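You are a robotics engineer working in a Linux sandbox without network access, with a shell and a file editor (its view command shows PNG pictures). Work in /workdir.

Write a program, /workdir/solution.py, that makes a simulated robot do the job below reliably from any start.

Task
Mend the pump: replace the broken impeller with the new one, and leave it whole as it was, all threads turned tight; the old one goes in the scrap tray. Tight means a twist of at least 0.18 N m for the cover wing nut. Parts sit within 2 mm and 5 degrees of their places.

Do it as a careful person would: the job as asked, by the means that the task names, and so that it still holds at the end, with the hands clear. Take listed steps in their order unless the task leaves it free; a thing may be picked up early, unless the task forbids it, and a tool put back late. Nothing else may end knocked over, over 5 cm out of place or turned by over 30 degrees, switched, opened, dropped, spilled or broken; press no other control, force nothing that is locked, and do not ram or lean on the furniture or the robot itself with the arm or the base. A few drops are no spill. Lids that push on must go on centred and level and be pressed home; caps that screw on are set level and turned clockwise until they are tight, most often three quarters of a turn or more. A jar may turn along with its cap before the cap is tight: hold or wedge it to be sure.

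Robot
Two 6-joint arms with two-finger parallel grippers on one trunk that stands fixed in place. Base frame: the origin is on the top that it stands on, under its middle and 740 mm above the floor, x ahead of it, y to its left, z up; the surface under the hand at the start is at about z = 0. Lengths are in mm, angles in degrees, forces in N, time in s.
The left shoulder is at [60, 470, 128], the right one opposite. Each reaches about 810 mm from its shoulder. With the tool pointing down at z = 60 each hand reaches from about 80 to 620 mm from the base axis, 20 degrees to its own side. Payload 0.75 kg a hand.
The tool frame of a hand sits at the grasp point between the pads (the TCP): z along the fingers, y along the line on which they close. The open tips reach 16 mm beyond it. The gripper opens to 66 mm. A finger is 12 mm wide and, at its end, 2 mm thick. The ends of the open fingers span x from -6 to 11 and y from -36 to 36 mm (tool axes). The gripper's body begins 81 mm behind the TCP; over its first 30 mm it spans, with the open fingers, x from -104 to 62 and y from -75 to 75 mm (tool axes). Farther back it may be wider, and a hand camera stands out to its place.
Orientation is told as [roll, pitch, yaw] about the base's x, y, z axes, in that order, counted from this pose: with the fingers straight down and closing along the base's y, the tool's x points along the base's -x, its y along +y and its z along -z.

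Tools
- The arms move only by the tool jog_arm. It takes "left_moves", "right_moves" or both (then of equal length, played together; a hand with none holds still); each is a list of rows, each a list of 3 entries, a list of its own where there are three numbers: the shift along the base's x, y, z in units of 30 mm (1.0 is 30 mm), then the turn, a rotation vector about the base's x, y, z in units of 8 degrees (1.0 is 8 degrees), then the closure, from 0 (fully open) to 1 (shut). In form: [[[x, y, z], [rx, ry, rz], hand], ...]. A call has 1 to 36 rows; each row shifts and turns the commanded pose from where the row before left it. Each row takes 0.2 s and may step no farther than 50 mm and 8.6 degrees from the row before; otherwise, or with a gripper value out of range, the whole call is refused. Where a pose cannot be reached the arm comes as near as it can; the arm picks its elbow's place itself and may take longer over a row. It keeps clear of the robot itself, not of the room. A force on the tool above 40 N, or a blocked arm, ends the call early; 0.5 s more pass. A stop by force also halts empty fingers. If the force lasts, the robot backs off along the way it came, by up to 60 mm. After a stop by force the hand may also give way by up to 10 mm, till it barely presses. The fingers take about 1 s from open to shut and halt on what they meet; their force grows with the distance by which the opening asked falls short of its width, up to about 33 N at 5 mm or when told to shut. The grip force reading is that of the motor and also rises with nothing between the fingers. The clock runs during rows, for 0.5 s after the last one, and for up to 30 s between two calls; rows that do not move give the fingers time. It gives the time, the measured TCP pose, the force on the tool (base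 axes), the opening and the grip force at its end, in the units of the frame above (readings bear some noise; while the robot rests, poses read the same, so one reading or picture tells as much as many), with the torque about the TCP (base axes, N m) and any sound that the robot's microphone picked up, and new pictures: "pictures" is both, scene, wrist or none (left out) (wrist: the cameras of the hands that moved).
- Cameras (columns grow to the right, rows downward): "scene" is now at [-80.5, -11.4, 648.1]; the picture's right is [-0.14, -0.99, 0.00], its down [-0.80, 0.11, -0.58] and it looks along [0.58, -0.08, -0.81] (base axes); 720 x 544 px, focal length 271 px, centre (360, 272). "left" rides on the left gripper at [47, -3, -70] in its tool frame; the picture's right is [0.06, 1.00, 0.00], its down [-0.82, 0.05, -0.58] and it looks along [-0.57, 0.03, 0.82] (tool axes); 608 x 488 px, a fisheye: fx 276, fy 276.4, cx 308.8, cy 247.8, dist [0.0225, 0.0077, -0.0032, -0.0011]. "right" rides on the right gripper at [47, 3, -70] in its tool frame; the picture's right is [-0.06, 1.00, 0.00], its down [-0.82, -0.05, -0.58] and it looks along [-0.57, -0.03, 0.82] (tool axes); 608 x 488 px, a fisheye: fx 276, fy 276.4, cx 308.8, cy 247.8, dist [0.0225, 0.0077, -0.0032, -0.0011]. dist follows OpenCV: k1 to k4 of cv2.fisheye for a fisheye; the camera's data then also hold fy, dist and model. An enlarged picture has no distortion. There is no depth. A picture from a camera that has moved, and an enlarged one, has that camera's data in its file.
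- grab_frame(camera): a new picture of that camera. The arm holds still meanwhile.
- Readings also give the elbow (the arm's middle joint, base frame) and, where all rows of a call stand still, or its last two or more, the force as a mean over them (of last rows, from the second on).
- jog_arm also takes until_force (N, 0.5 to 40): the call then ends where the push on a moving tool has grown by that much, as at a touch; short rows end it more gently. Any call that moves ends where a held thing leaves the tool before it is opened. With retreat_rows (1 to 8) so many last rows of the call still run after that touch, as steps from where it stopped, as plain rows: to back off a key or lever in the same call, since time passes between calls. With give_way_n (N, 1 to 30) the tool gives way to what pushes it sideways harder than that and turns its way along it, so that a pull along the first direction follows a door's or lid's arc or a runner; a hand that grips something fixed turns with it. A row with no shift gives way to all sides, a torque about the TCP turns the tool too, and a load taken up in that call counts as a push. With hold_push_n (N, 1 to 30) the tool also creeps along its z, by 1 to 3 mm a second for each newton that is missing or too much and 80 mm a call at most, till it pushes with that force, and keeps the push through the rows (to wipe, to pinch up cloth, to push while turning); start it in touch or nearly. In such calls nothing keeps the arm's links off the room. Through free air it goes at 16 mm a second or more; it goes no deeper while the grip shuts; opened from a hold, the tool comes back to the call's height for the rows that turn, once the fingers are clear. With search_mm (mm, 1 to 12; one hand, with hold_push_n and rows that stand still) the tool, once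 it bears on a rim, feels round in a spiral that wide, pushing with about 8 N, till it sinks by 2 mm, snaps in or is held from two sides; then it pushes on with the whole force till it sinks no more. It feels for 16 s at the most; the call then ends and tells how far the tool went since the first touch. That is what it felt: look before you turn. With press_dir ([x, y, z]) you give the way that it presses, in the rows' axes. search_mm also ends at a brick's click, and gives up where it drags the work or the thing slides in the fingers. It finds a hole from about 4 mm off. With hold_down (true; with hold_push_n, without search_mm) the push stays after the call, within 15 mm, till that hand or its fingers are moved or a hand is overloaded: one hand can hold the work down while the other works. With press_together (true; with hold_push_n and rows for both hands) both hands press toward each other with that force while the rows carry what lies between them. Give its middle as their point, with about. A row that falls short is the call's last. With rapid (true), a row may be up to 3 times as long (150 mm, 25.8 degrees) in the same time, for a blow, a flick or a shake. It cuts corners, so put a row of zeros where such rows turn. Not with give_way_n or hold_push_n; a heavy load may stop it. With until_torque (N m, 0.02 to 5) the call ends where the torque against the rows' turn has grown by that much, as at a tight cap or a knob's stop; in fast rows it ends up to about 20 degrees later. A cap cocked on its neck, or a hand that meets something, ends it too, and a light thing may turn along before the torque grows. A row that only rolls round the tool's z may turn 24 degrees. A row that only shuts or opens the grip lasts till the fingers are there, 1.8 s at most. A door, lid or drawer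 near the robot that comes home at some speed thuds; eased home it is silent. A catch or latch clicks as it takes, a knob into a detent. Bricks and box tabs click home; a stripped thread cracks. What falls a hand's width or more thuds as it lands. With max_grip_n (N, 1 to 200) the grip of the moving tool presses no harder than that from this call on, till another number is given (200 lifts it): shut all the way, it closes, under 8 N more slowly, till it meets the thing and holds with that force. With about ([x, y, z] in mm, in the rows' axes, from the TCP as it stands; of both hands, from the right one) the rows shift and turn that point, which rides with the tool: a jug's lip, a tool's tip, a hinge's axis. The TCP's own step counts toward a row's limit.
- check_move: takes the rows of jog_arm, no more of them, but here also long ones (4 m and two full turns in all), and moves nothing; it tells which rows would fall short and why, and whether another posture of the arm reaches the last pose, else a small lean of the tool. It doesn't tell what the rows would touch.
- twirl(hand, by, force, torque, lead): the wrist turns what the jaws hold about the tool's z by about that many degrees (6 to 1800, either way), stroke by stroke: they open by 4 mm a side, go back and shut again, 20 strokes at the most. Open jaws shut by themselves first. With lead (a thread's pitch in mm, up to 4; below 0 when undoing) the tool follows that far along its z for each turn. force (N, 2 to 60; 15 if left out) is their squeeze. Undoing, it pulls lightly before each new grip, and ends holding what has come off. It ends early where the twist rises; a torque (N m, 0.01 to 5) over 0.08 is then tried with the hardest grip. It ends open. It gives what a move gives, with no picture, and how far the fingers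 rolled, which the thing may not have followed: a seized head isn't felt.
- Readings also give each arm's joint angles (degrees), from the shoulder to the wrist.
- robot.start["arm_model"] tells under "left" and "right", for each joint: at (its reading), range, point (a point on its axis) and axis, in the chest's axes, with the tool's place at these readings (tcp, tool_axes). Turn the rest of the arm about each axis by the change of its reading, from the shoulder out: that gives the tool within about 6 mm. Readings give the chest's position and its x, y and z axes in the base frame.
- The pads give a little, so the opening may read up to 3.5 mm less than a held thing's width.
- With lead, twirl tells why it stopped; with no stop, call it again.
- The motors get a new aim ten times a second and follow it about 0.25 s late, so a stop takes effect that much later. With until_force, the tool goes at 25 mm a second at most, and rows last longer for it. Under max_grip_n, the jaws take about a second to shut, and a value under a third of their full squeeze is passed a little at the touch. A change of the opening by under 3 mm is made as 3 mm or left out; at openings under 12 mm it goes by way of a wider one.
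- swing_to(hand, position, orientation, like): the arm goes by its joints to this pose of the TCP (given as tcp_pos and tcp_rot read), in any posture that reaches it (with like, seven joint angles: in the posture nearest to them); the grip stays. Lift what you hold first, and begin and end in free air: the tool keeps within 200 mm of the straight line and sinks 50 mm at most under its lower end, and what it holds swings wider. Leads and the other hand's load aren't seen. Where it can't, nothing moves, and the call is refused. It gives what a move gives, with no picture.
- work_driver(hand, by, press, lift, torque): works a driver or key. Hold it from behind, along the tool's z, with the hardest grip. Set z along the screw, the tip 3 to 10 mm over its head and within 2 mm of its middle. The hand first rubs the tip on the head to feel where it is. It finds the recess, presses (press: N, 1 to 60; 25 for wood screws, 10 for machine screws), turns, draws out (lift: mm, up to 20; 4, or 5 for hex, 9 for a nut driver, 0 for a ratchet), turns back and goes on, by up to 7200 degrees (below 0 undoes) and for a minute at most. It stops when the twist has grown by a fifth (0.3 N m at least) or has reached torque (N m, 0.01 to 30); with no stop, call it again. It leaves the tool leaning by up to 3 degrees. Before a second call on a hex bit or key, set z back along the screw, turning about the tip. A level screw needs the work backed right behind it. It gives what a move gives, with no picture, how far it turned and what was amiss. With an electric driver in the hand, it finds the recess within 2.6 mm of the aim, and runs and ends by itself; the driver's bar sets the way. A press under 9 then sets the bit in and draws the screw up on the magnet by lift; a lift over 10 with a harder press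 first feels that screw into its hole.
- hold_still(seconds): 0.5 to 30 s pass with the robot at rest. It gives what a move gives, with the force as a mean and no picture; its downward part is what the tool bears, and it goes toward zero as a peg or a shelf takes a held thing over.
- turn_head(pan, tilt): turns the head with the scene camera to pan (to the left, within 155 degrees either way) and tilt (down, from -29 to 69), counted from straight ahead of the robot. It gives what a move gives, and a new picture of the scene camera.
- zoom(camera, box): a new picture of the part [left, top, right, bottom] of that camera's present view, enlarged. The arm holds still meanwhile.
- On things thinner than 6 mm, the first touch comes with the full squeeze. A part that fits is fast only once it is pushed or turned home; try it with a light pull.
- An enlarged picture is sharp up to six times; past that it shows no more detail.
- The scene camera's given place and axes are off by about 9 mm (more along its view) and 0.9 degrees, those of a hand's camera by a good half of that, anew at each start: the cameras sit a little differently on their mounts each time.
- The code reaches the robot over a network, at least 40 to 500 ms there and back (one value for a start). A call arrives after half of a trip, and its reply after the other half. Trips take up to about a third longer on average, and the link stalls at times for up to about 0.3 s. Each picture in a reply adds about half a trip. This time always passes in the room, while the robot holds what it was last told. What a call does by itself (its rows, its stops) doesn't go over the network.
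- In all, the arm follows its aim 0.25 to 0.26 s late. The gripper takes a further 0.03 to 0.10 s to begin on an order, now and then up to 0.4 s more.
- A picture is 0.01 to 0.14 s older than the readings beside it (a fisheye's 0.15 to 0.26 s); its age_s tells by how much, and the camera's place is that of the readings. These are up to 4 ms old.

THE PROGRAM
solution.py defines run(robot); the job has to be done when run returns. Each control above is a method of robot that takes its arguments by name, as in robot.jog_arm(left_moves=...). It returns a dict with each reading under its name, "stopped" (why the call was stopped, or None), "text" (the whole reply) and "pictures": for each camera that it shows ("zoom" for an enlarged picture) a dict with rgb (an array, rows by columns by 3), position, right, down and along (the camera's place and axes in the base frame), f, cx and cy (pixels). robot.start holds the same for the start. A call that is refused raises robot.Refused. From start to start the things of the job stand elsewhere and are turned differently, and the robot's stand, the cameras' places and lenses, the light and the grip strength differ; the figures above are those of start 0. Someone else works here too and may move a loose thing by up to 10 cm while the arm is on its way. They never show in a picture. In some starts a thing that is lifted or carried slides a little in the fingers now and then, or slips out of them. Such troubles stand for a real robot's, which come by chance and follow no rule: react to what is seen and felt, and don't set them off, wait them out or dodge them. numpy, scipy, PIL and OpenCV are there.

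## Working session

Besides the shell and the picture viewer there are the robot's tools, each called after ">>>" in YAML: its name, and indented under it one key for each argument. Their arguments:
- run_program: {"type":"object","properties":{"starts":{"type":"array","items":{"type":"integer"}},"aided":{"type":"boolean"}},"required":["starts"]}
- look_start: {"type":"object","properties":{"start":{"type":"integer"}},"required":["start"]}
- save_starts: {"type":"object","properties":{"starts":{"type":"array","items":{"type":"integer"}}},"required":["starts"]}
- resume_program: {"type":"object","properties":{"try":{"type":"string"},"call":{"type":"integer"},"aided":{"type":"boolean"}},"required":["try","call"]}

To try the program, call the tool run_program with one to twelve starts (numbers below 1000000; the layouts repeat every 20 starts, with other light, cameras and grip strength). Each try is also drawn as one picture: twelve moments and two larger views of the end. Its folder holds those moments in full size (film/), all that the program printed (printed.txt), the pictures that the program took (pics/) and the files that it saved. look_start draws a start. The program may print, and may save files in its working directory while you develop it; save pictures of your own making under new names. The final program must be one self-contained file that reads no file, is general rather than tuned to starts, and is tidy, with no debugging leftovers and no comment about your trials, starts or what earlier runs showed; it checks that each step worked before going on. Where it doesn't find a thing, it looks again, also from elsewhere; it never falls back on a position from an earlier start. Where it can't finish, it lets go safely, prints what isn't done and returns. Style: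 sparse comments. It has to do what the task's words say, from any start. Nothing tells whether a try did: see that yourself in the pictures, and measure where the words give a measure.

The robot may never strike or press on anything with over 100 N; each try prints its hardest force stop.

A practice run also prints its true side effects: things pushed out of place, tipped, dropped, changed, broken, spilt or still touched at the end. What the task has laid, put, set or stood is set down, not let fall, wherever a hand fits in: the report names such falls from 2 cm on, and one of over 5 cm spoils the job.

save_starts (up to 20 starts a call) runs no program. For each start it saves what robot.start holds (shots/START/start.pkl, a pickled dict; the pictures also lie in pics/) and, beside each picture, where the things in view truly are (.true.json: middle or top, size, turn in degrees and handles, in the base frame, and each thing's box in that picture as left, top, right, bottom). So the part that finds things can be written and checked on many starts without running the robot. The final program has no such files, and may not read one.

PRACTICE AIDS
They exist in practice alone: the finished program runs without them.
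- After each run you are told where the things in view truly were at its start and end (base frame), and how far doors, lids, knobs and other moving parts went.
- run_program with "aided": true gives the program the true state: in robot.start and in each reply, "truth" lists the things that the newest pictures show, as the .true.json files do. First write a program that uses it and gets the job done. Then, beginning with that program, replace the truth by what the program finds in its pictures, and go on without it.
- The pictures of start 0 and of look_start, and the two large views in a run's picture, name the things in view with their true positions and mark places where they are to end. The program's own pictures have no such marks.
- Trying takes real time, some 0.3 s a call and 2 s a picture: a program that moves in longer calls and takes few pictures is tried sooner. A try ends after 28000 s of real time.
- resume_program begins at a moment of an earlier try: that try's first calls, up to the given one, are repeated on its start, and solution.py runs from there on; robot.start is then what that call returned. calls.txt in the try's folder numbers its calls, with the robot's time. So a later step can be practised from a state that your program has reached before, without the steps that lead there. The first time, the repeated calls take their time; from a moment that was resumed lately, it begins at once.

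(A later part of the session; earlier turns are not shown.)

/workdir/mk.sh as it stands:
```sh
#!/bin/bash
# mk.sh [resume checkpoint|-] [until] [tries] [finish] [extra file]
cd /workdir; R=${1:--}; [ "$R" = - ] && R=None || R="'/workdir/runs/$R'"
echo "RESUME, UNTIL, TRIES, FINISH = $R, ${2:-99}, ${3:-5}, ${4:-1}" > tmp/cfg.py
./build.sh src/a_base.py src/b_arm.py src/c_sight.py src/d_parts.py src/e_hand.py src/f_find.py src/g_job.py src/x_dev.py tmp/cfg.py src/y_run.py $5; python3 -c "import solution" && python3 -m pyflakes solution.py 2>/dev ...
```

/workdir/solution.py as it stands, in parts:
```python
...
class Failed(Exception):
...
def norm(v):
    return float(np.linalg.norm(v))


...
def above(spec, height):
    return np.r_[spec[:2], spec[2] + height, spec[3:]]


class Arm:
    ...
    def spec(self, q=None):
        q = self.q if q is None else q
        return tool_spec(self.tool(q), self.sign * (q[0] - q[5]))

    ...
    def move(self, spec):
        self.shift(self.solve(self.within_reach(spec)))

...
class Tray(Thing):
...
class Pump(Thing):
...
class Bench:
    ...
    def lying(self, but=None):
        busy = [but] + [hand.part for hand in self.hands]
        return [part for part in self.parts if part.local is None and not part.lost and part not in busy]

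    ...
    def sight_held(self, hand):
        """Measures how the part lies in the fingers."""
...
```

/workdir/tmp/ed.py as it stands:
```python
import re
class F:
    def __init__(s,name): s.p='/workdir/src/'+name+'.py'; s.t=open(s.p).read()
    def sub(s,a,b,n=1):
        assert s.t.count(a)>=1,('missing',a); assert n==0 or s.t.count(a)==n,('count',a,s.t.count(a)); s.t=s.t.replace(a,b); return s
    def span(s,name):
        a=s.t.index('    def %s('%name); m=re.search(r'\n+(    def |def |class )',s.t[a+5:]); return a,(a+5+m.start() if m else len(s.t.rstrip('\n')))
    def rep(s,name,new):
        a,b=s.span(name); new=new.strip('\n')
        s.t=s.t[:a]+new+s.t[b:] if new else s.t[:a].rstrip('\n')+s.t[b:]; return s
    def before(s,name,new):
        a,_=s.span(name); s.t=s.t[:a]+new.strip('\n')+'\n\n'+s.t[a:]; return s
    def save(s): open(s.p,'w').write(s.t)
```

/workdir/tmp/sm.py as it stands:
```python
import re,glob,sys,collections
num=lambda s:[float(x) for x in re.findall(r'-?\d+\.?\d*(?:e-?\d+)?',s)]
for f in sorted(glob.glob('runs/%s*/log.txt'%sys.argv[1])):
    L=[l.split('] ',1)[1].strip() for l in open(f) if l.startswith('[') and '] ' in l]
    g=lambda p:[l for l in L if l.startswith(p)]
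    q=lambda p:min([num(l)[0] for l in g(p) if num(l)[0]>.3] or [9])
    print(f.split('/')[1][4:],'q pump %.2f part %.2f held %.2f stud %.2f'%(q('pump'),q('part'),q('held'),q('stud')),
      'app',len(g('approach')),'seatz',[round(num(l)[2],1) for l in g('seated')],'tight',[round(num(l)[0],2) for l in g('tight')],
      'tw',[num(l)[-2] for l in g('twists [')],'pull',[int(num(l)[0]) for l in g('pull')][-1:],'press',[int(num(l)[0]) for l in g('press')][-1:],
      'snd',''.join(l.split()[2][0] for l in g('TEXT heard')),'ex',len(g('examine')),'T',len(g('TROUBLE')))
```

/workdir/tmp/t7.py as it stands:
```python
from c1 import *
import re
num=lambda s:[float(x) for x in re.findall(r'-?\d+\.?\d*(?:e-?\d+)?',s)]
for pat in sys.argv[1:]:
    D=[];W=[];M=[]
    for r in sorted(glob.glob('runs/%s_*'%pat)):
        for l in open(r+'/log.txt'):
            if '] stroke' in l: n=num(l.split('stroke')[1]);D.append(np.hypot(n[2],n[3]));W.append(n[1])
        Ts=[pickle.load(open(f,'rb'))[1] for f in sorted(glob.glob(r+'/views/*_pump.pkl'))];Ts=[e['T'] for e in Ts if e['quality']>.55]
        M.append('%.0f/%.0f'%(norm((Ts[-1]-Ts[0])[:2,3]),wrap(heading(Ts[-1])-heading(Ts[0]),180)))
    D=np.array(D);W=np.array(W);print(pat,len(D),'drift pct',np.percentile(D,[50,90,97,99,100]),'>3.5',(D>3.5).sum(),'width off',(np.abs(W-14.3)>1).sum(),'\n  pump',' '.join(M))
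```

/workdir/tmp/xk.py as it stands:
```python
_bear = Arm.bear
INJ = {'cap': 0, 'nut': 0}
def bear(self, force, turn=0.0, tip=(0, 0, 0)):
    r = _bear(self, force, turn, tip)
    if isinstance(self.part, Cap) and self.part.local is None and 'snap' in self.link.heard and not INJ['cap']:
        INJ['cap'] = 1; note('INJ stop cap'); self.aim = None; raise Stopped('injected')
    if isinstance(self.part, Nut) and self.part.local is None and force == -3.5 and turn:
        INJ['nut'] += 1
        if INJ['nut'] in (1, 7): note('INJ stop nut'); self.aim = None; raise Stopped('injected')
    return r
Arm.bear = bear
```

```bash
cd /workdir; cat > tmp/e1.py <<'EOF'
from ed import F
g=F('g_job')
g.sub("""        hand.move(above(start, 58))
        if not self.sight_held(hand):
            raise Failed('the red cap has not come off')
""","""        if hand.spec()[2] > start[2] + 9:
            hand.move(above(start, 58))
        if hand.spec()[2] < start[2] + 45 or hand.width < cap.width - 5:
            raise Failed('the red cap has not come off')
""")
g.sub("""            raise Failed('something lies under the ' + part.name)
""","""            self.bad_spots.append(p)
            raise Failed('something lies under the ' + part.name)
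""")
g.save()
f=F('f_find')
f.sub("self.pump, self.tray = Pump(self.parts), Tray()","self.pump, self.tray, self.bad_spots = Pump(self.parts), Tray(), []")
f.sub("""        for thing in self.lying(part) + [self.pump]:
            room = np.minimum(room, np.linalg.norm(points - thing.T[:3, 3], axis=1) - thing.radius - 8)
""","""        taken = [(thing.T[:3, 3], thing.radius + 8) for thing in self.lying(part) + [self.pump]]
        for p, radius in taken + [(p, 0) for p in self.bad_spots]:
            room = np.minimum(room, np.linalg.norm(points - p, axis=1) - radius)
""")
f.save()
EOF
python3 tmp/e1.py; ./mk.sh - 99 5 1 tmp/xk.py; sed -n '/def pull_cap/,/def stroke_yaw/p' solution.py; grep -h "\] pull " runs/04[345]*/log.txt runs/038*/log.txt | grep -v aside | awk '{print $4, $7}' | sort -k2 -n | tr '\n' ';'
```

```text
    def pull_cap(self, hand, cap):
        holder = self.other(hand)
        yaw = holder.bearing(self.pump.T[:3, 3])
        yaw = hand.bearing(self.pump.T[:3, 3]) + np.clip(wrap(yaw - hand.bearing(self.pump.T[:3, 3])), -155, 155)
        self.hover_at_seat(hand, cap, yaw)
        self.sight_pump(hand)
        self.brace(holder)
        T = self.sight_pump(hand) @ cap.local
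        self.grip(hand, cap, T, hand.spec_on(cap, T, yaw))
        start = hand.spec()
        for force in range(9, 38, 4):
            hand.bear(force)
            note('pull', force, hand.spec() - start, hand.force, hand.width, holder.force, holder.tool()[2, 3])
            if hand.spec()[2] > start[2] + 9:
                break
        if hand.spec()[2] > start[2] + 9:
            hand.move(above(start, 58))
        if hand.spec()[2] < start[2] + 45 or hand.width < cap.width - 5:
            raise Failed('the red cap has not come off')
        cap.local = None
        holder.park()

    def stroke_yaw(self, hand, T, sense):
13 -4.32;13 -3.94;13 -3.88;13 -3.46;13 -3.35;13 -3.33;13 -2.92;13 -2.89;13 -2.65;9 -1.83;9 -1.55;9 -1.15;9 -1.15;9 -1.13;9 -0.4;9 -0.3;9 -0.23;9 -0.18;9 -0.1;9 -0.1;9 0.14;9 0.17;9 0.27;9 0.27;9 0.38;9 0.4;9 0.62;9 0.64;9 0.68;9 0.71;9 0.85;9 0.85;9 0.86;9 0.93;9 1.08;9 1.1;9 1.22;9 1.35;9 1.4;9 1.49;9 1.5;9 1.58;9 1.6;9 1.61;13 2.48;13 2.72;13 2.78;13 2.83;13 3.02;13 3.11;13 3.43;13 3.55;13 3.69;13 3.86;13 3.89;13 3.93;9 4.6;13 4.83;9 5.36;9 9.29;
```

```bash
cd /workdir; cat > tmp/e1.py <<'EOF'
from ed import F
g=F('g_job')
g.sub("""            if hand.spec()[2] > start[2] + 9:
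                break
        if hand.spec()[2] > start[2] + 9:
            hand.move(above(start, 58))
""","""            if hand.spec()[2] > start[2] + 9:
                hand.move(above(start, 58))
                break
""")
g.save()
EOF
python3 tmp/e1.py; ./mk.sh - 99 5 1 tmp/xk.py; cp -r src old/src_ctx8b
```

```text
(no output)
```

>>> run_program:
  starts: [96,90,100,101,102,103,104,106,107,157,110,116]

```text
start 96: the program ran to its end; ended at 1993 s after 1138 calls; force stops 0; side effects: none; picture: runs/046_start96/film.png
truly, at the start (base frame, mm): drain pump middle [292.0, -62.0, 59.0], turned -96.0 degrees; new impeller middle [328.0, -251.0, 16.0], turned -77.0 degrees; lint screen middle [284.0, -62.0, 112.0], turned -96.0 degrees; pump cover middle [284.0, -62.0, 125.0], turned -96.0 degrees; cover wing nut middle [289.0, -2.0, 120.0], turned -96.0 degrees; cover wing nut middle [278.0, -121.0, 120.0], turned -96.0 degrees; scrap tray top [256.0, 140.0, 4.0], turned -97.0 degrees; scrap tray middle [256.0, 140.0, 18.0], turned -97.0 degrees; drain pump leaflet middle [549.0, -3.0, 133.0], turned -89.0 degrees; blue parts tray middle [296.0, -310.0, 8.0], turned -77.0 degrees; yellow t-shirt middle [386.0, 437.0, 34.0], its own corners (two of the hem, then the upper outer ends) [[387.0, 368.0, 2.0], [387.0, 424.0, 1.0], [480.0, 465.0, 1.0], [305.0, 378.0, 5.0]], the middle of its top edge [392.0, 528.0, 2.0], 21% lying open
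truly, at the end (base frame, mm): drain pump middle [288.0, -62.0, 59.0], turned -100.0 degrees; lint screen middle [280.0, -61.0, 112.0], turned -100.0 degrees; pump cover middle [279.0, -60.0, 125.0], turned -100.0 degrees; shaft cap middle [279.0, -61.0, 91.0], turned 27.0 degrees; cover wing nut middle [290.0, -2.0, 120.0], turned -157.0 degrees; cover wing nut middle [269.0, -120.0, 120.0], turned 20.0 degrees; broken impeller middle [256.0, 141.0, 16.0], turned -56.0 degrees; scrap tray top [256.0, 140.0, 4.0], turned -97.0 degrees; blue parts tray middle [296.0, -310.0, 8.0], turned -77.0 degrees; yellow t-shirt middle [386.0, 437.0, 34.0], its own corners (two of the hem, then the upper outer ends) [[387.0, 368.0, 2.0], [387.0, 424.0, 1.0], [480.0, 465.0, 1.0], [305.0, 378.0, 5.0]], the middle of its top edge [392.0, 528.0, 2.0], 21% lying open; scrap tray middle [256.0, 140.0, 18.0], turned -97.0 degrees
Trouble: injected
Trouble: injected
Trouble: injected
Trouble: the wing nut jams before it is down on the cover

start 90: the program ran to its end; ended at 1644 s after 1132 calls; force stops 0; side effects: none; picture: runs/046_start90/film.png
truly, at the start (base frame, mm): drain pump middle [175.0, 42.0, 59.0], turned -95.0 degrees; new impeller middle [323.0, -207.0, 16.0], turned -87.0 degrees; pump cover middle [166.0, 43.0, 125.0], turned -95.0 degrees; cover wing nut middle [172.0, 103.0, 120.0], turned -95.0 degrees; cover wing nut middle [161.0, -17.0, 120.0], turned -95.0 degrees; scrap tray top [260.0, 248.0, 4.0], turned -98.0 degrees; yellow t-shirt middle [387.0, 486.0, 34.0], its own corners (two of the hem, then the upper outer ends) [[387.0, 417.0, 2.0], [387.0, 474.0, 1.0], [480.0, 515.0, 1.0], [305.0, 427.0, 5.0]], the middle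 of its top edge [392.0, 577.0, 2.0], 21% lying open; scrap tray middle [260.0, 248.0, 18.0], turned -98.0 degrees; blue parts tray middle [281.0, -259.0, 8.0], turned -87.0 degrees
truly, at the end (base frame, mm): drain pump middle [174.0, 39.0, 59.0], turned -96.0 degrees; lint screen middle [166.0, 41.0, 112.0], turned -96.0 degrees; pump cover middle [165.0, 40.0, 125.0], turned -96.0 degrees; cover wing nut middle [172.0, 99.0, 120.0], turned 66.0 degrees; cover wing nut middle [159.0, -20.0, 120.0], turned -118.0 degrees; broken impeller middle [262.0, 248.0, 16.0], turned -69.0 degrees; scrap tray top [261.0, 248.0, 4.0], turned -99.0 degrees; scrap tray middle [261.0, 248.0, 18.0], turned -99.0 degrees; blue parts tray middle [281.0, -259.0, 8.0], turned -87.0 degrees; yellow t-shirt middle [387.0, 486.0, 34.0], its own corners (two of the hem, then the upper outer ends) [[387.0, 417.0, 2.0], [387.0, 474.0, 1.0], [480.0, 515.0, 1.0], [305.0, 427.0, 5.0]], the middle of its top edge [392.0, 577.0, 2.0], 21% lying open; drain pump leaflet middle [523.0, -93.0, 133.0], turned -93.0 degrees
Trouble: injected
Trouble: injected
Trouble: injected
Trouble: the wing nut jams before it is down on the cover

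start 100: the program ran to its end; ended at 1791 s after 1165 calls; force stops 0; side effects: none; picture: runs/046_start100/film.png
truly, at the start (base frame, mm): drain pump middle [218.0, 43.0, 59.0], turned -105.0 degrees; new impeller middle [329.0, -200.0, 16.0], turned -96.0 degrees; pump cover middle [209.0, 45.0, 125.0], turned -105.0 degrees; cover wing nut middle [224.0, 103.0, 120.0], turned -105.0 degrees; cover wing nut middle [194.0, -13.0, 120.0], turned -105.0 degrees; scrap tray top [285.0, 231.0, 4.0], turned -78.0 degrees; scrap tray middle [285.0, 231.0, 18.0], turned -78.0 degrees; drain pump leaflet middle [527.0, 19.0, 133.0], turned -89.0 degrees; blue parts tray middle [279.0, -246.0, 8.0], turned -96.0 degrees; yellow t-shirt middle [386.0, 487.0, 34.0], its own corners (two of the hem, then the upper outer ends) [[387.0, 418.0, 2.0], [387.0, 474.0, 1.0], [480.0, 515.0, 1.0], [305.0, 428.0, 5.0]], the middle of its top edge [392.0, 578.0, 2.0], 21% lying open
truly, at the end (base frame, mm): drain pump middle [220.0, 41.0, 59.0], turned -107.0 degrees; lint screen middle [210.0, 43.0, 112.0], turned -107.0 degrees; pump cover middle [211.0, 43.0, 125.0], turned -107.0 degrees; cover wing nut middle [229.0, 101.0, 120.0], turned -102.0 degrees; cover wing nut middle [194.0, -14.0, 120.0], turned 35.0 degrees; broken impeller middle [289.0, 216.0, 16.0], turned -82.0 degrees; scrap tray top [285.0, 231.0, 4.0], turned -78.0 degrees; blue parts tray middle [279.0, -246.0, 8.0], turned -96.0 degrees; scrap tray middle [285.0, 231.0, 18.0], turned -78.0 degrees; yellow t-shirt middle [386.0, 487.0, 34.0], its own corners (two of the hem, then the upper outer ends) [[387.0, 418.0, 2.0], [387.0, 474.0, 1.0], [480.0, 515.0, 1.0], [305.0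, 428.0, 5.0]], the middle of its top edge [392.0, 578.0, 2.0], 21% lying open
Trouble: injected
Trouble: injected
Trouble: injected
Trouble: the wing nut jams before it is down on the cover

start 101: the program ran to its end; ended at 1510 s after 881 calls; force stops 0; side effects: none; picture: runs/046_start101/film.png
truly, at the start (base frame, mm): drain pump middle [392.0, -24.0, 59.0], turned -71.0 degrees; new impeller middle [379.0, -243.0, 16.0], turned -81.0 degrees; pump cover middle [383.0, -27.0, 125.0], turned -71.0 degrees; cover wing nut middle [364.0, 30.0, 120.0], turned -71.0 degrees; cover wing nut middle [403.0, -83.0, 120.0], turned -71.0 degrees; scrap tray top [316.0, 185.0, 4.0], turned -89.0 degrees; scrap tray middle [316.0, 185.0, 18.0], turned -89.0 degrees; blue parts tray middle [342.0, -299.0, 8.0], turned -81.0 degrees; drain pump leaflet middle [599.0, -52.0, 133.0], turned -91.0 degrees; yellow t-shirt middle [437.0, 436.0, 34.0], its own corners (two of the hem, then the upper outer ends) [[437.0, 367.0, 2.0], [437.0, 424.0, 1.0], [530.0, 465.0, 1.0], [355.0, 377.0, 5.0]], the middle of its top edge [442.0, 527.0, 2.0], 21% lying open
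truly, at the end (base frame, mm): drain pump middle [393.0, -26.0, 59.0], turned -73.0 degrees; lint screen middle [384.0, -30.0, 112.0], turned -73.0 degrees; pump cover middle [384.0, -29.0, 125.0], turned -73.0 degrees; cover wing nut middle [367.0, 29.0, 120.0], turned 81.0 degrees; cover wing nut middle [402.0, -86.0, 120.0], turned -14.0 degrees; broken impeller middle [323.0, 186.0, 16.0], turned -32.0 degrees; scrap tray top [323.0, 185.0, 4.0], turned -90.0 degrees; blue parts tray middle [342.0, -299.0, 8.0], turned -81.0 degrees; yellow t-shirt middle [437.0, 436.0, 34.0], its own corners (two of the hem, then the upper outer ends) [[437.0, 367.0, 2.0], [437.0, 424.0, 1.0], [530.0, 465.0, 1.0], [355.0, 377.0, 5.0]], the middle of its top edge [442.0, 527.0, 2.0], 21% lying open; scrap tray middle [323.0, 185.0, 18.0], turned -90.0 degrees
Trouble: injected
Trouble: injected
Trouble: injected

start 102: the program ran to its end; ended at 1581 s after 1104 calls; force stops 0; side effects: none; picture: runs/046_start102/film.png
truly, at the start (base frame, mm): drain pump middle [272.0, -22.0, 59.0], turned -136.0 degrees; new impeller middle [363.0, -252.0, 16.0], turned -86.0 degrees; lint screen middle [266.0, -16.0, 112.0], turned -136.0 degrees; pump cover middle [266.0, -16.0, 125.0], turned -136.0 degrees; cover wing nut middle [309.0, 26.0, 120.0], turned -136.0 degrees; cover wing nut middle [223.0, -57.0, 120.0], turned -136.0 degrees; scrap tray top [327.0, 195.0, 4.0], turned -90.0 degrees; scrap tray middle [327.0, 195.0, 18.0], turned -90.0 degrees; drain pump leaflet middle [572.0, 45.0, 133.0], turned -92.0 degrees; blue parts tray middle [322.0, -305.0, 8.0], turned -86.0 degrees; yellow t-shirt middle [436.0, 437.0, 34.0], its own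 corners (two of the hem, then the upper outer ends) [[437.0, 368.0, 2.0], [437.0, 424.0, 1.0], [530.0, 465.0, 1.0], [355.0, 378.0, 5.0]], the middle of its top edge [442.0, 528.0, 2.0], 21% lying open
truly, at the end (base frame, mm): drain pump middle [269.0, -17.0, 59.0], turned -145.0 degrees; lint screen middle [265.0, -11.0, 112.0], turned -145.0 degrees; pump cover middle [265.0, -9.0, 125.0], turned -145.0 degrees; cover wing nut middle [313.0, 24.0, 120.0], turned 60.0 degrees; cover wing nut middle [215.0, -44.0, 120.0], turned -154.0 degrees; broken impeller middle [328.0, 193.0, 16.0], turned -112.0 degrees; scrap tray top [327.0, 195.0, 4.0], turned -90.0 degrees; blue parts tray middle [322.0, -305.0, 8.0], turned -86.0 degrees; yellow t-shirt middle [436.0, 437.0, 34.0], its own corners (two of the hem, then the upper outer ends) [[437.0, 368.0, 2.0], [437.0, 424.0, 1.0], [530.0, 465.0, 1.0], [355.0, 378.0, 5.0]], the middle of its top edge [442.0, 528.0, 2.0], 21% lying open; scrap tray middle [327.0, 195.0, 18.0], turned -90.0 degrees
Trouble: injected
Trouble: injected
Trouble: injected
Trouble: the wing nut jams before it is down on the cover

start 103: the program ran to its end; ended at 1464 s after 1120 calls; force stops 0; side effects: none; picture: runs/046_start103/film.png
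truly, at the start (base frame, mm): drain pump middle [276.0, -11.0, 59.0], turned -95.0 degrees; new impeller middle [369.0, -256.0, 16.0], turned -89.0 degrees; lint screen middle [267.0, -10.0, 112.0], turned -95.0 degrees; pump cover middle [267.0, -10.0, 125.0], turned -95.0 degrees; cover wing nut middle [272.0, 49.0, 120.0], turned -95.0 degrees; cover wing nut middle [262.0, -70.0, 120.0], turned -95.0 degrees; scrap tray top [324.0, 196.0, 4.0], turned -95.0 degrees; scrap tray middle [324.0, 196.0, 18.0], turned -95.0 degrees; yellow t-shirt middle [436.0, 437.0, 34.0], its own corners (two of the hem, then the upper outer ends) [[437.0, 368.0, 2.0], [437.0, 424.0, 1.0], [530.0, 465.0, 1.0], [355.0, 378.0, 5.0]], the middle of its top edge [442.0, 528.0, 2.0], 21% lying open; blue parts tray middle [325.0, -307.0, 8.0], turned -89.0 degrees; drain pump leaflet middle [576.0, -41.0, 133.0], turned -94.0 degrees
truly, at the end (base frame, mm): drain pump middle [277.0, -14.0, 59.0], turned -98.0 degrees; lint screen middle [268.0, -12.0, 112.0], turned -98.0 degrees; pump cover middle [268.0, -13.0, 125.0], turned -97.0 degrees; cover wing nut middle [276.0, 46.0, 120.0], turned 78.0 degrees; cover wing nut middle [260.0, -73.0, 120.0], turned -159.0 degrees; broken impeller middle [322.0, 194.0, 16.0], turned -75.0 degrees; scrap tray top [324.0, 196.0, 4.0], turned -95.0 degrees; blue parts tray middle [325.0, -307.0, 8.0], turned -89.0 degrees; yellow t-shirt middle [436.0, 437.0, 34.0], its own corners (two of the hem, then the upper outer ends) [[437.0, 368.0, 2.0], [437.0, 424.0, 1.0], [530.0, 465.0, 1.0], [355.0, 378.0, 5.0]], the middle of its top edge [442.0, 528.0, 2.0], 21% lying open; scrap tray middle [324.0, 196.0, 18.0], turned -95.0 degrees
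Trouble: injected
Trouble: injected
Trouble: injected
Trouble: the wing nut jams before it is down on the cover

start 104: the program ran to its end; ended at 1565 s after 1159 calls; force stops 0; side effects: none; picture: runs/046_start104/film.png
truly, at the start (base frame, mm): drain pump middle [300.0, -35.0, 59.0], turned -99.0 degrees; new impeller middle [370.0, -256.0, 16.0], turned -83.0 degrees; lint screen middle [291.0, -34.0, 112.0], turned -99.0 degrees; pump cover middle [291.0, -34.0, 125.0], turned -99.0 degrees; cover wing nut middle [301.0, 25.0, 120.0], turned -99.0 degrees; cover wing nut middle [282.0, -93.0, 120.0], turned -99.0 degrees; scrap tray top [337.0, 193.0, 4.0], turned -100.0 degrees; scrap tray middle [337.0, 193.0, 18.0], turned -100.0 degrees; drain pump leaflet middle [573.0, 62.0, 133.0], turned -94.0 degrees; blue parts tray middle [332.0, -311.0, 8.0], turned -83.0 degrees; yellow t-shirt middle [436.0, 437.0, 34.0], its own corners (two of the hem, then the upper outer ends) [[437.0, 368.0, 2.0], [437.0, 424.0, 1.0], [530.0, 465.0, 1.0], [355.0, 378.0, 5.0]], the middle of its top edge [442.0, 528.0, 2.0], 21% lying open
truly, at the end (base frame, mm): drain pump middle [300.0, -21.0, 59.0], turned -95.0 degrees; lint screen middle [292.0, -21.0, 112.0], turned -95.0 degrees; pump cover middle [291.0, -20.0, 125.0], turned -96.0 degrees; cover wing nut middle [297.0, 39.0, 120.0], turned -100.0 degrees; cover wing nut middle [285.0, -80.0, 120.0], turned 17.0 degrees; broken impeller middle [337.0, 193.0, 16.0], turned -75.0 degrees; scrap tray top [337.0, 193.0, 4.0], turned -100.0 degrees; blue parts tray middle [332.0, -311.0, 8.0], turned -83.0 degrees; yellow t-shirt middle [436.0, 437.0, 34.0], its own corners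 (two of the hem, then the upper outer ends) [[437.0, 368.0, 2.0], [437.0, 424.0, 1.0], [530.0, 465.0, 1.0], [355.0, 378.0, 5.0]], the middle of its top edge [442.0, 528.0, 2.0], 21% lying open; scrap tray middle [337.0, 193.0, 18.0], turned -100.0 degrees
Trouble: injected
Trouble: injected
Trouble: injected
Trouble: the wing nut jams before it is down on the cover

start 106: the program ran to its end; ended at 1662 s after 1173 calls; force stops 0; side effects: none; picture: runs/046_start106/film.png
truly, at the start (base frame, mm): drain pump middle [334.0, -55.0, 59.0], turned -109.0 degrees; new impeller middle [325.0, -250.0, 16.0], turned -90.0 degrees; lint screen middle [325.0, -52.0, 112.0], turned -109.0 degrees; pump cover middle [325.0, -52.0, 125.0], turned -109.0 degrees; cover wing nut middle [345.0, 4.0, 120.0], turned -109.0 degrees; cover wing nut middle [306.0, -109.0, 120.0], turned -109.0 degrees; scrap tray top [308.0, 183.0, 4.0], turned -119.0 degrees; scrap tray middle [308.0, 183.0, 18.0], turned -119.0 degrees; drain pump leaflet middle [545.0, -89.0, 133.0], turned -88.0 degrees; blue parts tray middle [280.0, -300.0, 8.0], turned -90.0 degrees; yellow t-shirt middle [387.0, 436.0, 34.0], its own corners (two of the hem, then the upper outer ends) [[387.0, 367.0, 2.0], [387.0, 424.0, 1.0], [480.0, 465.0, 1.0], [305.0, 377.0, 5.0]], the middle of its top edge [392.0, 527.0, 2.0], 21% lying open
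truly, at the end (base frame, mm): drain pump middle [330.0, -43.0, 59.0], turned -103.0 degrees; lint screen middle [320.0, -41.0, 112.0], turned -103.0 degrees; pump cover middle [321.0, -41.0, 125.0], turned -103.0 degrees; cover wing nut middle [335.0, 17.0, 120.0], turned -94.0 degrees; cover wing nut middle [308.0, -100.0, 120.0], turned 24.0 degrees; broken impeller middle [304.0, 184.0, 16.0], turned -64.0 degrees; scrap tray top [308.0, 183.0, 4.0], turned -119.0 degrees; blue parts tray middle [280.0, -300.0, 8.0], turned -90.0 degrees; yellow t-shirt middle [387.0, 436.0, 34.0], its own corners (two of the hem, then the upper outer ends) [[387.0, 367.0, 2.0], [387.0, 424.0, 1.0], [480.0, 465.0, 1.0], [305.0, 377.0, 5.0]], the middle of its top edge [392.0, 527.0, 2.0], 21% lying open; scrap tray middle [308.0, 183.0, 18.0], turned -119.0 degrees; drain pump leaflet middle [545.0, -89.0, 133.0], turned -88.0 degrees
Trouble: injected
Trouble: injected
Trouble: injected
Trouble: the wing nut jams before it is down on the cover

start 107: the program ran to its end; ended at 1593 s after 1134 calls; force stops 0; side effects: none; picture: runs/046_start107/film.png
truly, at the start (base frame, mm): drain pump middle [208.0, 17.0, 59.0], turned -147.0 degrees; new impeller middle [291.0, -206.0, 16.0], turned -73.0 degrees; lint screen middle [203.0, 24.0, 112.0], turned -147.0 degrees; pump cover middle [203.0, 24.0, 125.0], turned -147.0 degrees; cover wing nut middle [253.0, 58.0, 120.0], turned -147.0 degrees; cover wing nut middle [153.0, -9.0, 120.0], turned -147.0 degrees; scrap tray top [253.0, 241.0, 4.0], turned -121.0 degrees; scrap tray middle [253.0, 241.0, 18.0], turned -121.0 degrees; drain pump leaflet middle [502.0, 106.0, 133.0], turned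 -90.0 degrees; blue parts tray middle [262.0, -267.0, 8.0], turned -73.0 degrees; yellow t-shirt middle [337.0, 486.0, 34.0], its own corners (two of the hem, then the upper outer ends) [[337.0, 417.0, 2.0], [337.0, 474.0, 1.0], [430.0, 515.0, 1.0], [255.0, 427.0, 5.0]], the middle of its top edge [342.0, 577.0, 2.0], 21% lying open
truly, at the end (base frame, mm): drain pump middle [204.0, 14.0, 59.0], turned -153.0 degrees; lint screen middle [200.0, 22.0, 112.0], turned -153.0 degrees; pump cover middle [199.0, 22.0, 125.0], turned -153.0 degrees; cover wing nut middle [253.0, 49.0, 120.0], turned 51.0 degrees; cover wing nut middle [146.0, -4.0, 120.0], turned -134.0 degrees; broken impeller middle [253.0, 239.0, 16.0], turned -121.0 degrees; scrap tray top [253.0, 241.0, 4.0], turned -121.0 degrees; blue parts tray middle [262.0, -267.0, 8.0], turned -73.0 degrees; yellow t-shirt middle [337.0, 486.0, 34.0], its own corners (two of the hem, then the upper outer ends) [[337.0, 417.0, 2.0], [337.0, 474.0, 1.0], [430.0, 515.0, 1.0], [255.0, 427.0, 5.0]], the middle of its top edge [342.0, 577.0, 2.0], 21% lying open; scrap tray middle [253.0, 241.0, 18.0], turned -121.0 degrees; drain pump leaflet middle [502.0, 106.0, 133.0], turned -90.0 degrees
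Trouble: injected
Trouble: injected
Trouble: injected
Trouble: the wing nut jams before it is down on the cover

start 157: the program ran to its end; ended at 1624 s after 1154 calls; force stops 0; side effects: none; picture: runs/046_start157/film.png
truly, at the start (base frame, mm): drain pump middle [351.0, -12.0, 59.0], turned -88.0 degrees; new impeller middle [389.0, -239.0, 16.0], turned -91.0 degrees; pump cover middle [342.0, -12.0, 125.0], turned -88.0 degrees; cover wing nut middle [340.0, 48.0, 120.0], turned -88.0 degrees; cover wing nut middle [344.0, -72.0, 120.0], turned -88.0 degrees; scrap tray top [332.0, 186.0, 4.0], turned -60.0 degrees; scrap tray middle [332.0, 186.0, 18.0], turned -60.0 degrees; blue parts tray middle [343.0, -288.0, 8.0], turned -91.0 degrees; drain pump leaflet middle [576.0, -109.0, 133.0], turned -89.0 degrees; yellow t-shirt middle [437.0, 436.0, 34.0], its own corners (two of the hem, then the upper outer ends) [[437.0, 367.0, 2.0], [437.0, 424.0, 1.0], [530.0, 465.0, 1.0], [355.0, 377.0, 5.0]], the middle of its top edge [442.0, 527.0, 2.0], 21% lying open
truly, at the end (base frame, mm): drain pump middle [350.0, -10.0, 59.0], turned -95.0 degrees; lint screen middle [341.0, -10.0, 112.0], turned -95.0 degrees; pump cover middle [340.0, -9.0, 125.0], turned -95.0 degrees; cover wing nut middle [346.0, 50.0, 120.0], turned 60.0 degrees; cover wing nut middle [336.0, -69.0, 120.0], turned -162.0 degrees; broken impeller middle [333.0, 184.0, 16.0], turned -46.0 degrees; scrap tray top [332.0, 186.0, 4.0], turned -60.0 degrees; blue parts tray middle [343.0, -288.0, 8.0], turned -91.0 degrees; yellow t-shirt middle [437.0, 436.0, 34.0], its own corners (two of the hem, then the upper outer ends) [[437.0, 367.0, 2.0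], [437.0, 424.0, 1.0], [530.0, 465.0, 1.0], [355.0, 377.0, 5.0]], the middle of its top edge [442.0, 527.0, 2.0], 21% lying open; scrap tray middle [332.0, 186.0, 18.0], turned -60.0 degrees; drain pump leaflet middle [576.0, -109.0, 133.0], turned -89.0 degrees
Trouble: injected
Trouble: injected
Trouble: injected
Trouble: the wing nut jams before it is down on the cover

start 110: the program ran to its end; ended at 1478 s after 1094 calls; force stops 0; side effects: none; picture: runs/046_start110/film.png
truly, at the start (base frame, mm): drain pump middle [175.0, 42.0, 59.0], turned -95.0 degrees; new impeller middle [323.0, -207.0, 16.0], turned -87.0 degrees; pump cover middle [166.0, 43.0, 125.0], turned -95.0 degrees; cover wing nut middle [172.0, 103.0, 120.0], turned -95.0 degrees; cover wing nut middle [161.0, -17.0, 120.0], turned -95.0 degrees; scrap tray top [260.0, 248.0, 4.0], turned -98.0 degrees; drain pump leaflet middle [523.0, -93.0, 133.0], turned -93.0 degrees; yellow t-shirt middle [387.0, 486.0, 34.0], its own corners (two of the hem, then the upper outer ends) [[387.0, 417.0, 2.0], [387.0, 474.0, 1.0], [480.0, 515.0, 1.0], [305.0, 427.0, 5.0]], the middle of its top edge [392.0, 577.0, 2.0], 21% lying open; scrap tray middle [260.0, 248.0, 18.0], turned -98.0 degrees; blue parts tray middle [281.0, -259.0, 8.0], turned -87.0 degrees
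truly, at the end (base frame, mm): drain pump middle [172.0, 39.0, 59.0], turned -100.0 degrees; lint screen middle [162.0, 41.0, 112.0], turned -100.0 degrees; pump cover middle [163.0, 40.0, 125.0], turned -100.0 degrees; cover wing nut middle [173.0, 100.0, 120.0], turned 66.0 degrees; cover wing nut middle [153.0, -18.0, 120.0], turned -140.0 degrees; broken impeller middle [262.0, 248.0, 16.0], turned -69.0 degrees; scrap tray top [262.0, 248.0, 4.0], turned -98.0 degrees; blue parts tray middle [281.0, -259.0, 8.0], turned -87.0 degrees; scrap tray middle [262.0, 248.0, 18.0], turned -98.0 degrees; yellow t-shirt middle [387.0, 486.0, 34.0], its own corners (two of the hem, then the upper outer ends) [[387.0, 417.0, 2.0], [387.0, 474.0, 1.0], [480.0, 515.0, 1.0], [305.0, 427.0, 5.0]], the middle of its top edge [392.0, 577.0, 2.0], 21% lying open; drain pump leaflet middle [523.0, -93.0, 133.0], turned -93.0 degrees
Trouble: injected
Trouble: injected
Trouble: injected
Trouble: the wing nut jams before it is down on the cover

start 116: the program ran to its end; ended at 1769 s after 1131 calls; force stops 0; side effects: none; picture: runs/046_start116/film.png
truly, at the start (base frame, mm): drain pump middle [292.0, -62.0, 59.0], turned -96.0 degrees; new impeller middle [328.0, -251.0, 16.0], turned -77.0 degrees; lint screen middle [284.0, -62.0, 112.0], turned -96.0 degrees; pump cover middle [284.0, -62.0, 125.0], turned -96.0 degrees; cover wing nut middle [289.0, -2.0, 120.0], turned -96.0 degrees; cover wing nut middle [278.0, -121.0, 120.0], turned -96.0 degrees; scrap tray top [256.0, 140.0, 4.0], turned -97.0 degrees; scrap tray middle [256.0, 140.0, 18.0], turned -97.0 degrees; drain pump leaflet middle [549.0, -3.0, 133.0], turned -89.0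 degrees; blue parts tray middle [296.0, -310.0, 8.0], turned -77.0 degrees; yellow t-shirt middle [386.0, 437.0, 34.0], its own corners (two of the hem, then the upper outer ends) [[387.0, 368.0, 2.0], [387.0, 424.0, 1.0], [480.0, 465.0, 1.0], [305.0, 378.0, 5.0]], the middle of its top edge [392.0, 528.0, 2.0], 21% lying open
truly, at the end (base frame, mm): drain pump middle [294.0, -63.0, 59.0], turned -98.0 degrees; lint screen middle [285.0, -63.0, 112.0], turned -98.0 degrees; pump cover middle [285.0, -62.0, 125.0], turned -98.0 degrees; shaft cap middle [285.0, -61.0, 91.0], turned 30.0 degrees; cover wing nut middle [293.0, -2.0, 120.0], turned -151.0 degrees; cover wing nut middle [277.0, -121.0, 120.0], turned 16.0 degrees; broken impeller middle [255.0, 142.0, 16.0], turned -57.0 degrees; scrap tray top [256.0, 140.0, 4.0], turned -97.0 degrees; blue parts tray middle [296.0, -310.0, 8.0], turned -77.0 degrees; yellow t-shirt middle [386.0, 437.0, 34.0], its own corners (two of the hem, then the upper outer ends) [[387.0, 368.0, 2.0], [387.0, 424.0, 1.0], [480.0, 465.0, 1.0], [305.0, 378.0, 5.0]], the middle of its top edge [392.0, 528.0, 2.0], 21% lying open; scrap tray middle [256.0, 140.0, 18.0], turned -97.0 degrees
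Trouble: injected
Trouble: injected
Trouble: injected
Trouble: the wing nut jams before it is down on the cover
```

```bash
cd /workdir; python3 tmp/sm.py 046; python3 tmp/t7.py 046; ./lg 046_start104 0 100000 "trim |crept|examine|settled|part wing" | grep -A28 "INJ stop cap" | cut -c1-150 | head -16;  ./lg 046_start104 0 100000 "trim |crept|examine|settled|part wing" | grep -B3 -A22 "INJ stop nut" | cut -c1-150 | head -70; grep -h "\] tray" runs/046*/log.txt | cut -c1-80; grep -c "pulled aside" runs/046*/log.txt
```

```text
start100 q pump 0.68 part 0.77 held 0.80 stud 0.88 app 7 seatz [0.6, 0.5, -0.4, -1.0] tight [0.31, 1.07, 0.01] tw [0.39, 0.68, 0.38] pull [13] press [14] snd ps ex 58 T 4
start101 q pump 0.67 part 0.83 held 0.78 stud 0.86 app 6 seatz [0.7, 0.7, -0.3, -0.3] tight [0.37, 0.78] tw [0.43, 0.77] pull [13] press [10] snd ps ex 3 T 3
start102 q pump 0.63 part 0.81 held 0.80 stud 0.84 app 7 seatz [1.0, 0.5, -0.1, 0.1] tight [0.42, 1.03, 0.04] tw [0.61, 0.8, 0.43] pull [13] press [14] snd ps ex 3 T 4
start103 q pump 0.68 part 0.80 held 0.78 stud 0.90 app 7 seatz [0.8, 0.4, 0.0, -0.3] tight [0.41, 0.97, 0.01] tw [0.4, 0.43, 0.4] pull [9] press [] snd ps ex 3 T 4
start104 q pump 0.66 part 0.77 held 0.79 stud 0.89 app 7 seatz [0.8, 0.5, -0.5, -0.6] tight [0.24, 1.05, 0.01] tw [0.5, 0.65, 0.43] pull [13] press [14] snd ps ex 3 T 4
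start106 q pump 0.61 part 0.64 held 0.81 stud 0.78 app 7 seatz [0.8, 0.7, -0.1, 0.2] tight [0.27, 1.17, 0.0] tw [0.42, 0.37, 0.42] pull [13] press [14] snd ps ex 3 T 4
start107 q pump 0.65 part 0.78 held 0.80 stud 0.89 app 7 seatz [0.7, 0.7, -0.1, 0.0] tight [0.44, 1.09, -0.01] tw [0.7, 0.67, 0.38] pull [9] press [] snd ps ex 3 T 4
start110 q pump 0.56 part 0.71 held 0.80 stud 0.89 app 7 seatz [0.8, 0.8, -0.3, 0.1] tight [0.38, 0.93, 0.01] tw [0.38, 0.75, 0.37] pull [13] press [10] snd ps ex 3 T 4
start116 q pump 0.70 part 0.81 held 0.79 stud 0.88 app 7 seatz [0.8, 0.6, -0.3, 0.5] tight [0.24, 0.91, 0.0] tw [0.42, 0.75, 0.35] pull [13] press [10] snd ps ex 3 T 4
start157 q pump 0.68 part 0.80 held 0.78 stud 0.89 app 7 seatz [0.9, 0.5, -0.2, -0.6] tight [0.31, 0.85, -0.0] tw [0.67, 0.65, 0.41] pull [13] press [14] snd ps ex 3 T 4
start90 q pump 0.66 part 0.79 held 0.79 stud 0.89 app 7 seatz [0.7, 0.8, -0.8, -0.2] tight [0.38, 0.93, -0.0] tw [0.46, 0.64, 0.36] pull [13] press [10] snd ps ex 3 T 4
start96 q pump 0.62 part 0.75 held 0.78 stud 0.84 app 7 seatz [0.8, 0.6, -0.3, -0.5] tight [0.25, 0.89, 0.01] tw [0.35, 0.75, 0.47] pull [13] press [] snd ps ex 4 T 4
046 858 drift pct [0.49 1.28 1.87 2.28 2.99] >3.5 0 width off 0 
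  pump 3/-2 3/0 6/-10 3/-1 11/2 8/3 2/-8 3/-3 2/-2 4/-5 3/-1 3/-5
[478 671] INJ stop cap
[478 671] TROUBLE injected
[481 674] tug 0.00 [-0.01 -0. 0.08 0.02 0.03 -0.01] [-1.6 -1.8 -16.1]
[492 684] part red cap 0.98 [0.28 0.13 0.68 0.46 -0.3 -0.01]
[493 684] pump 0.81 [-0.14 0.32 0.56 0.1 -0.08 0.12]
[493 684] seated red cap [-0.29 0.02 0.54 0.2 0.25 127.05] 0.05
[493 684] STEP 9 fit the lint screen wall 1121
[495 690] part lint screen 0.95 [0.11 0.09 0.78 0.24 -0.04 0.01]
[502 698] grip lint screen 12.6 [-0.04 -0.57 -0.6 -0.22 0.15 0.05] 1
[505 700] held lint screen 0.87 [0.12 0.17 -0.1 0.09 -0.21 -0.06] width 12.6
[507 706] held lint screen 0.89 [-0.01 0.03 0.02 -0.05 -0.08 -0.02] width 12.6
[508 706] pump 0.8 [0.07 -0.22 0.84 0.19 -0.19 -0.16]
[524 722] approach lint screen 1 1.4 12 [-0.42 -0.49 0.65 -0.71 0.33 0.13] [-4.5 -7.5 1.]
[526 724] down [-0.02 -0.13 -0.01 -0.02 -0.07 -0.03] [7.2 13.8 1.6]
[530 727] part lint screen 0.95 [-0.04 -0.53 -0.55 0.43 0.14 0.04]
[531 727] pump 0.7 [-0.11 -0.48 -0.06 0.03 -0.05 0.21]
[571 777] stud 0.9 [0.13 0.19 0. 0. -0. -0.]
[575 783] approach wing nut 1 0.6 0 [0.25 0.06 7.41 0.01 -0.04 0.05] [-1.4 -2.9 1.4]
[576 784] rests [0.14 -0.33 5.51 -0.22 0.08 0.06]
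[577 785] INJ stop nut
[577 785] TROUBLE injected
[580 788] tug 0.08 [-0. 0.58 0.63 0.08 0.01 0.03] [-2.6 -2.2 -14.9]
[589 796] pump 0.79 [0.27 0.12 0.28 0.11 -0.14 0.11]
[596 803] grip wing nut 14.5 [0.02 0.1 -0.66 -0.29 0.19 0.28] 0
[599 808] stroke -194 14.5 [-0.11 0.08 -0.24 0.05 0.03] 0.05 0 z 6.46
[607 821] stroke -180 14.5 [0.16 -0.19 -0.42 0.06 0.08] 0.05 0 z 5.92
[616 834] stroke -181 14.5 [-0.32 0.03 -0.39 -0.06 -0.06] 0.08 1 z 5.17
[624 846] stroke -180 14.5 [0.32 -0.39 -0.39 -0.19 -0.16] -0.02 0 z 5.06
[632 858] stroke -180 14.5 [0.13 -0.12 -0.34 -0.08 -0.12] 0.06 0 z 4.54
[641 871] stroke -181 14.5 [0.13 -0.09 -0.39 -0.09 -0.09] 0.05 1 z 3.95
[649 884] stroke -180 14.5 [0.08 -0.17 -0.29 -0.05 -0.08] -0.05 0 z 3.32
[658 896] stroke -181 14.5 [0.29 -0.13 -0.52 -0.05 -0.01] 0.03 1 z 3.17
[667 910] stroke -181 14.5 [-0.53 0.06 -0.17 0.02 0.13] 0.04 1 z 2.55
[675 922] stroke -180 14.5 [0.01 -0.12 -0.19 0. 0.01] 0.05 0 z 2.24
[684 935] stroke -180 14.5 [-1.8 0.39 -0.27 -0.02 0.25] 0.02 1 z 1.46
[698 952] stroke -141 13.4 [-0.67 0.26 0.03 -0.15 -0.18] 0.19 1 z 0.98
[702 955] twists [0.19 0.25 0.29 0.3 0.5] 13.7
[702 955] tight 0.24
[705 959] STEP 12 fit the wing nut wall 1630
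[714 974] grip wing nut 14.5 [0.14 0.98 -0.63 0.28 0.09 -0.28] 0
[717 976] held wing nut 0.93 [0.32 0.54 -0.2 -0.02 -0.25 0.2] width 14.5
[719 982] held wing nut 1.0 [-0.16 -0.04 0.05 0.22 -0.67 -0.01] width 14.5
--
[721 982] stud 0.89 [0.13 -0.6 0. -0. 0. -0.]
[726 988] approach wing nut 1 0.89 1 [0.08 0.31 6.07 0.33 0.25 -0.07] [-2.5 6.3 1.7]
[727 989] rests [0.15 0.13 5.98 0.33 0.25 -0.07]
[733 999] INJ stop nut
[733 999] TROUBLE injected
[736 1001] tug 0.24 [0. -0.91 2.22 -0.19 -0.09 -0.08] [-4.5 5.1 -16.8]
[746 1013] pump 0.82 [0.52 0.51 -0.37 -0.1 -0.16 0.07]
[754 1021] grip wing nut 14.5 [-0.31 -0.06 -1.5 -0.01 0.01 0.02] 0
[756 1024] stroke -109 14.5 [-0.16 0.06 -0.27 0.05 0.1] 0.04 0 z 5.66
[767 1039] stroke -179 14.5 [-0.83 -0.4 -0.61 -0. 0.19] 0.06 3 z 5.43
[777 1054] stroke -180 14.5 [-0.53 -0.22 -0.6 -0.06 0.13] 0.06 2 z 4.92
[785 1066] stroke -180 14.5 [0.53 0.58 -0.22 0.05 0.05] 0.05 0 z 4.43
[795 1080] stroke -181 14.5 [2.08 0.94 -0.46 0.07 -0.06] 0.04 2 z 3.70
[804 1093] stroke -181 14.5 [-0.65 -0.28 -0.48 0.07 -0.13] 0.03 1 z 3.24
[812 1105] stroke -180 14.5 [0.04 0.08 -0.35 0.03 0.02] 0.05 0 z 2.90
[821 1118] stroke -181 14.5 [-0.23 -0.12 -0.39 0. 0.02] 0.04 1 z 2.54
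[829 1130] stroke -180 14.5 [-0.23 -0.11 -0.33 0.04 0.07] 0.08 0 z 1.89
[841 1146] stroke -181 14.5 [0.29 0.15 -0.33 -0.03 0.04] 0.04 4 z 1.40
[852 1161] stroke -178 13.9 [1.71 0.98 0.04 0.07 0.03] 0.63 3 z 0.69
[853 1162] twists [0.63 0.65] 13.9
[853 1162] tight 1.05
[858 1166] pump 0.66 [2.11 1.61 0.88 -0.04 -0. -1.41]
[867 1176] grip wing nut 14.5 [-0.31 -0.06 0.18 -0.18 0.09 -0.12] 2
[868 1178] stroke 64 13.7 [0.36 0.72 0.02 0.17 -0.05] -0.2 2 z 0.54
[877 1189] stroke 115 14.5 [0.14 -0.05 0.2 0.1 -0.05] -0.05 2 z 0.37
[885 1201] stroke 180 14.5 [-0.43 -0.09 0.47 0.1 -0.07] -0.05 0 z 0.80
[456 733] tray 0.71 [ 7.63 -5.62  0.98  0.11 -0.14  0.27]
[448 788] tray 0.98 [ 0.21  0.96 -0.75 -0.01 -0.22 -1.3 ]
[411 615] tray 1.0 [-0.72 -0.01  0.39  0.02 -0.3  -0.16]
[412 564] tray 0.76 [ 0.7  -0.22 -3.99 -0.01 -0.25 -0.19]
[403 582] tray 0.99 [-1.67 -0.32 -0.19 -0.07 -0.02  0.08]
[429 638] tray 0.82 [ 2.38 -1.22  1.06 -0.05  0.   -0.57]
[419 614] tray 0.96 [ 1.24  2.69  1.11 -0.07 -0.18 -0.38]
[404 572] tray 0.99 [ 1.37  1.13 -0.07 -0.05  0.04  0.08]
[420 683] tray 0.99 [ 2.    1.5   1.03  0.04  0.02 -0.06]
[425 631] tray 0.86 [-1.    6.56  0.58  0.23  0.02  0.62]
[413 625] tray 0.99 [ 4.84  2.13 -0.15 -0.12 -0.17  0.6 ]
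[417 759] tray 0.98 [ 3.09 -0.12  0.72 -0.07 -0.1  -0.2 ]
runs/046_start100/log.txt:0
runs/046_start101/log.txt:0
runs/046_start102/log.txt:0
runs/046_start103/log.txt:0
runs/046_start104/log.txt:0
runs/046_start106/log.txt:0
runs/046_start107/log.txt:0
runs/046_start110/log.txt:0
runs/046_start116/log.txt:0
runs/046_start157/log.txt:0
runs/046_start90/log.txt:0
runs/046_start96/log.txt:0
```

```bash
cd /workdir; grep examine runs/046_start100/log.txt | awk '{print $4,$5}' | uniq -c; grep examine runs/046_start100/log.txt | grep True | sed 's/  */ /g' | awk '{for(i=4;i<=NF;i++) if ($i ~ /\]$/) {if ($(i+1)>0.5) print; break}}' | cut -c1-140 | head; for r in runs/04[456]*; do grep -H -E "\] (pump|part|held) .*0\.(5|6[0-5])[0-9]* \[" $r/log.txt | grep -v examine | cut -c6-130; done; echo; for r in runs/04[456]*; do echo -n "${r#runs/} "; grep -E "examine (new|pump)" $r/log.txt | grep True | sed 's/\[[^]]*\]//g' | awk '{k=$2; v=(k=="new")?$4:$3; if (v>m[k]) m[k]=v} END {print m["pump"], m["new"]}'; done | tr '\n' ';'
```

```text
      1 pump [203.19
     56 scrap tray
      1 new impeller
[6 9] examine pump [203.19 39.78 2. ] 0.93 [208.77 40.54 -12.32] 75 True
[8 9] examine scrap tray [276.11 216.28 2. ] 0.74 [277.34 217.03 -2.26] 11 True
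[9 9] examine scrap tray [249.59 212.96 2. ] 0.72 [268.82 217.51 -7.65] 12 True
[21 9] examine scrap tray [260. 200. 2.] 0.74 [277.77 217.45 -2.73] 11 True
[65 9] examine new impeller [ 319.21 -203.83 2. ] 0.81 [ 324.93 -205. -5. ] 24 True
044_start79/log.txt:[443 654] part broken impeller 0.65 [ 0.24  0.16  1.68 -0.57 -1.1  -0.23]
045_start105/log.txt:[485 716] part new impeller 0.64 [-0.41  0.52  0.19 -0.08 -0.05  1.08]
045_start105/log.txt:[516 753] pump 0.64 [-0.6   0.56 -0.55  0.02 -0.15 -0.1 ]
045_start95/log.txt:[426 558] part broken impeller 0.55 [ 0.82 -1.19  0.45 -0.32 -0.28  5.59]
045_start95/log.txt:[529 686] pump 0.63 [ 0.05  0.15 -0.1  -0.09 -0.05 -0.32]
045_start96/log.txt:[345 635] pump 0.63 [-0.12 -0.12  1.03  0.03 -0.18  0.04]
046_start102/log.txt:[347 524] pump 0.63 [ 0.62  0.27  0.63  0.16 -0.23  0.24]
046_start102/log.txt:[434 648] pump 0.65 [ 0.2  -0.53  1.1   0.2  -0.18  0.13]
046_start102/log.txt:[516 744] pump 0.65 [-0.55 -0.17 -0.77  0.14 -0.19 -0.07]
046_start106/log.txt:[467 686] part new impeller 0.64 [ 0.02 -0.13  0.23  0.23 -0.14 -0.42]
046_start106/log.txt:[875 1239] pump 0.61 [ 1.42 -0.49 -0.02 -0.11 -0.27  1.07]
046_start107/log.txt:[531 751] pump 0.65 [ 0.39  0.2  -0.32 -0.07 -0.13 -0.  ]
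046_start110/log.txt:[427 603] pump 0.56 [ 0.3  -0.07  0.45  0.01  0.16  0.27]
046_start110/log.txt:[442 617] pump 0.62 [-0.4   0.13 -0.49  0.09 -0.07 -0.28]
046_start110/log.txt:[503 694] pump 0.63 [-0.3  -0.29  0.27  0.02 -0.08  0.03]
046_start110/log.txt:[704 955] pump 0.64 [-1.27 -0.36  0.37  0.22 -0.03 -0.11]
046_start110/log.txt:[970 1308] pump 0.65 [-0.52 -0.03  0.62  0.2  -0.07 -0.12]
046_start96/log.txt:[331 611] pump 0.64 [ 0.04 -0.19  1.28  0.05 -0.2   0.1 ]
046_start96/log.txt:[592 1031] pump 0.62 [-0.08  0.1   0.43 -0.15 -0.25  0.24]
046_start96/log.txt:[858 1501] pump 0.65 [-2.95  0.43  0.08 -0.12 -0.22 -2.98]
046_start96/log.txt:[1000 1750] pump 0.63 [-0.26 -0.11  0.66 -0.01 -0.11 -0.18]

044_start121 0.91 0.72;044_start137 0.91 0.91;044_start79 0.93 0.83;045_start105 0.91 0.88;045_start88 0.92 0.83;045_start89 0.91 0.9;045_start90 0.94 0.84;045_start91 0.9 0.83;045_start92 0.9 0.84;045_start93 0.91 0.76;045_start94 0.92 0.77;045_start95 0.91 0.93;045_start96 0.93 0.85;045_start98 0.9 0.92;045_start99 0.91 0.88;046_start100 0.93 0.81;046_start101 0.9 0.89;046_start102 0.91 0.91;046_start103 0.93 0.88;046_start104 0.93 0.91;046_start106 0.91 0.8;046_start107 0.88 0.93;046_start110 0.93 0.82;046_start116 0.91 0.85;046_start157 0.9 0.87;046_start90 0.94 0.89;046_start96 0.93 0.85;
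```

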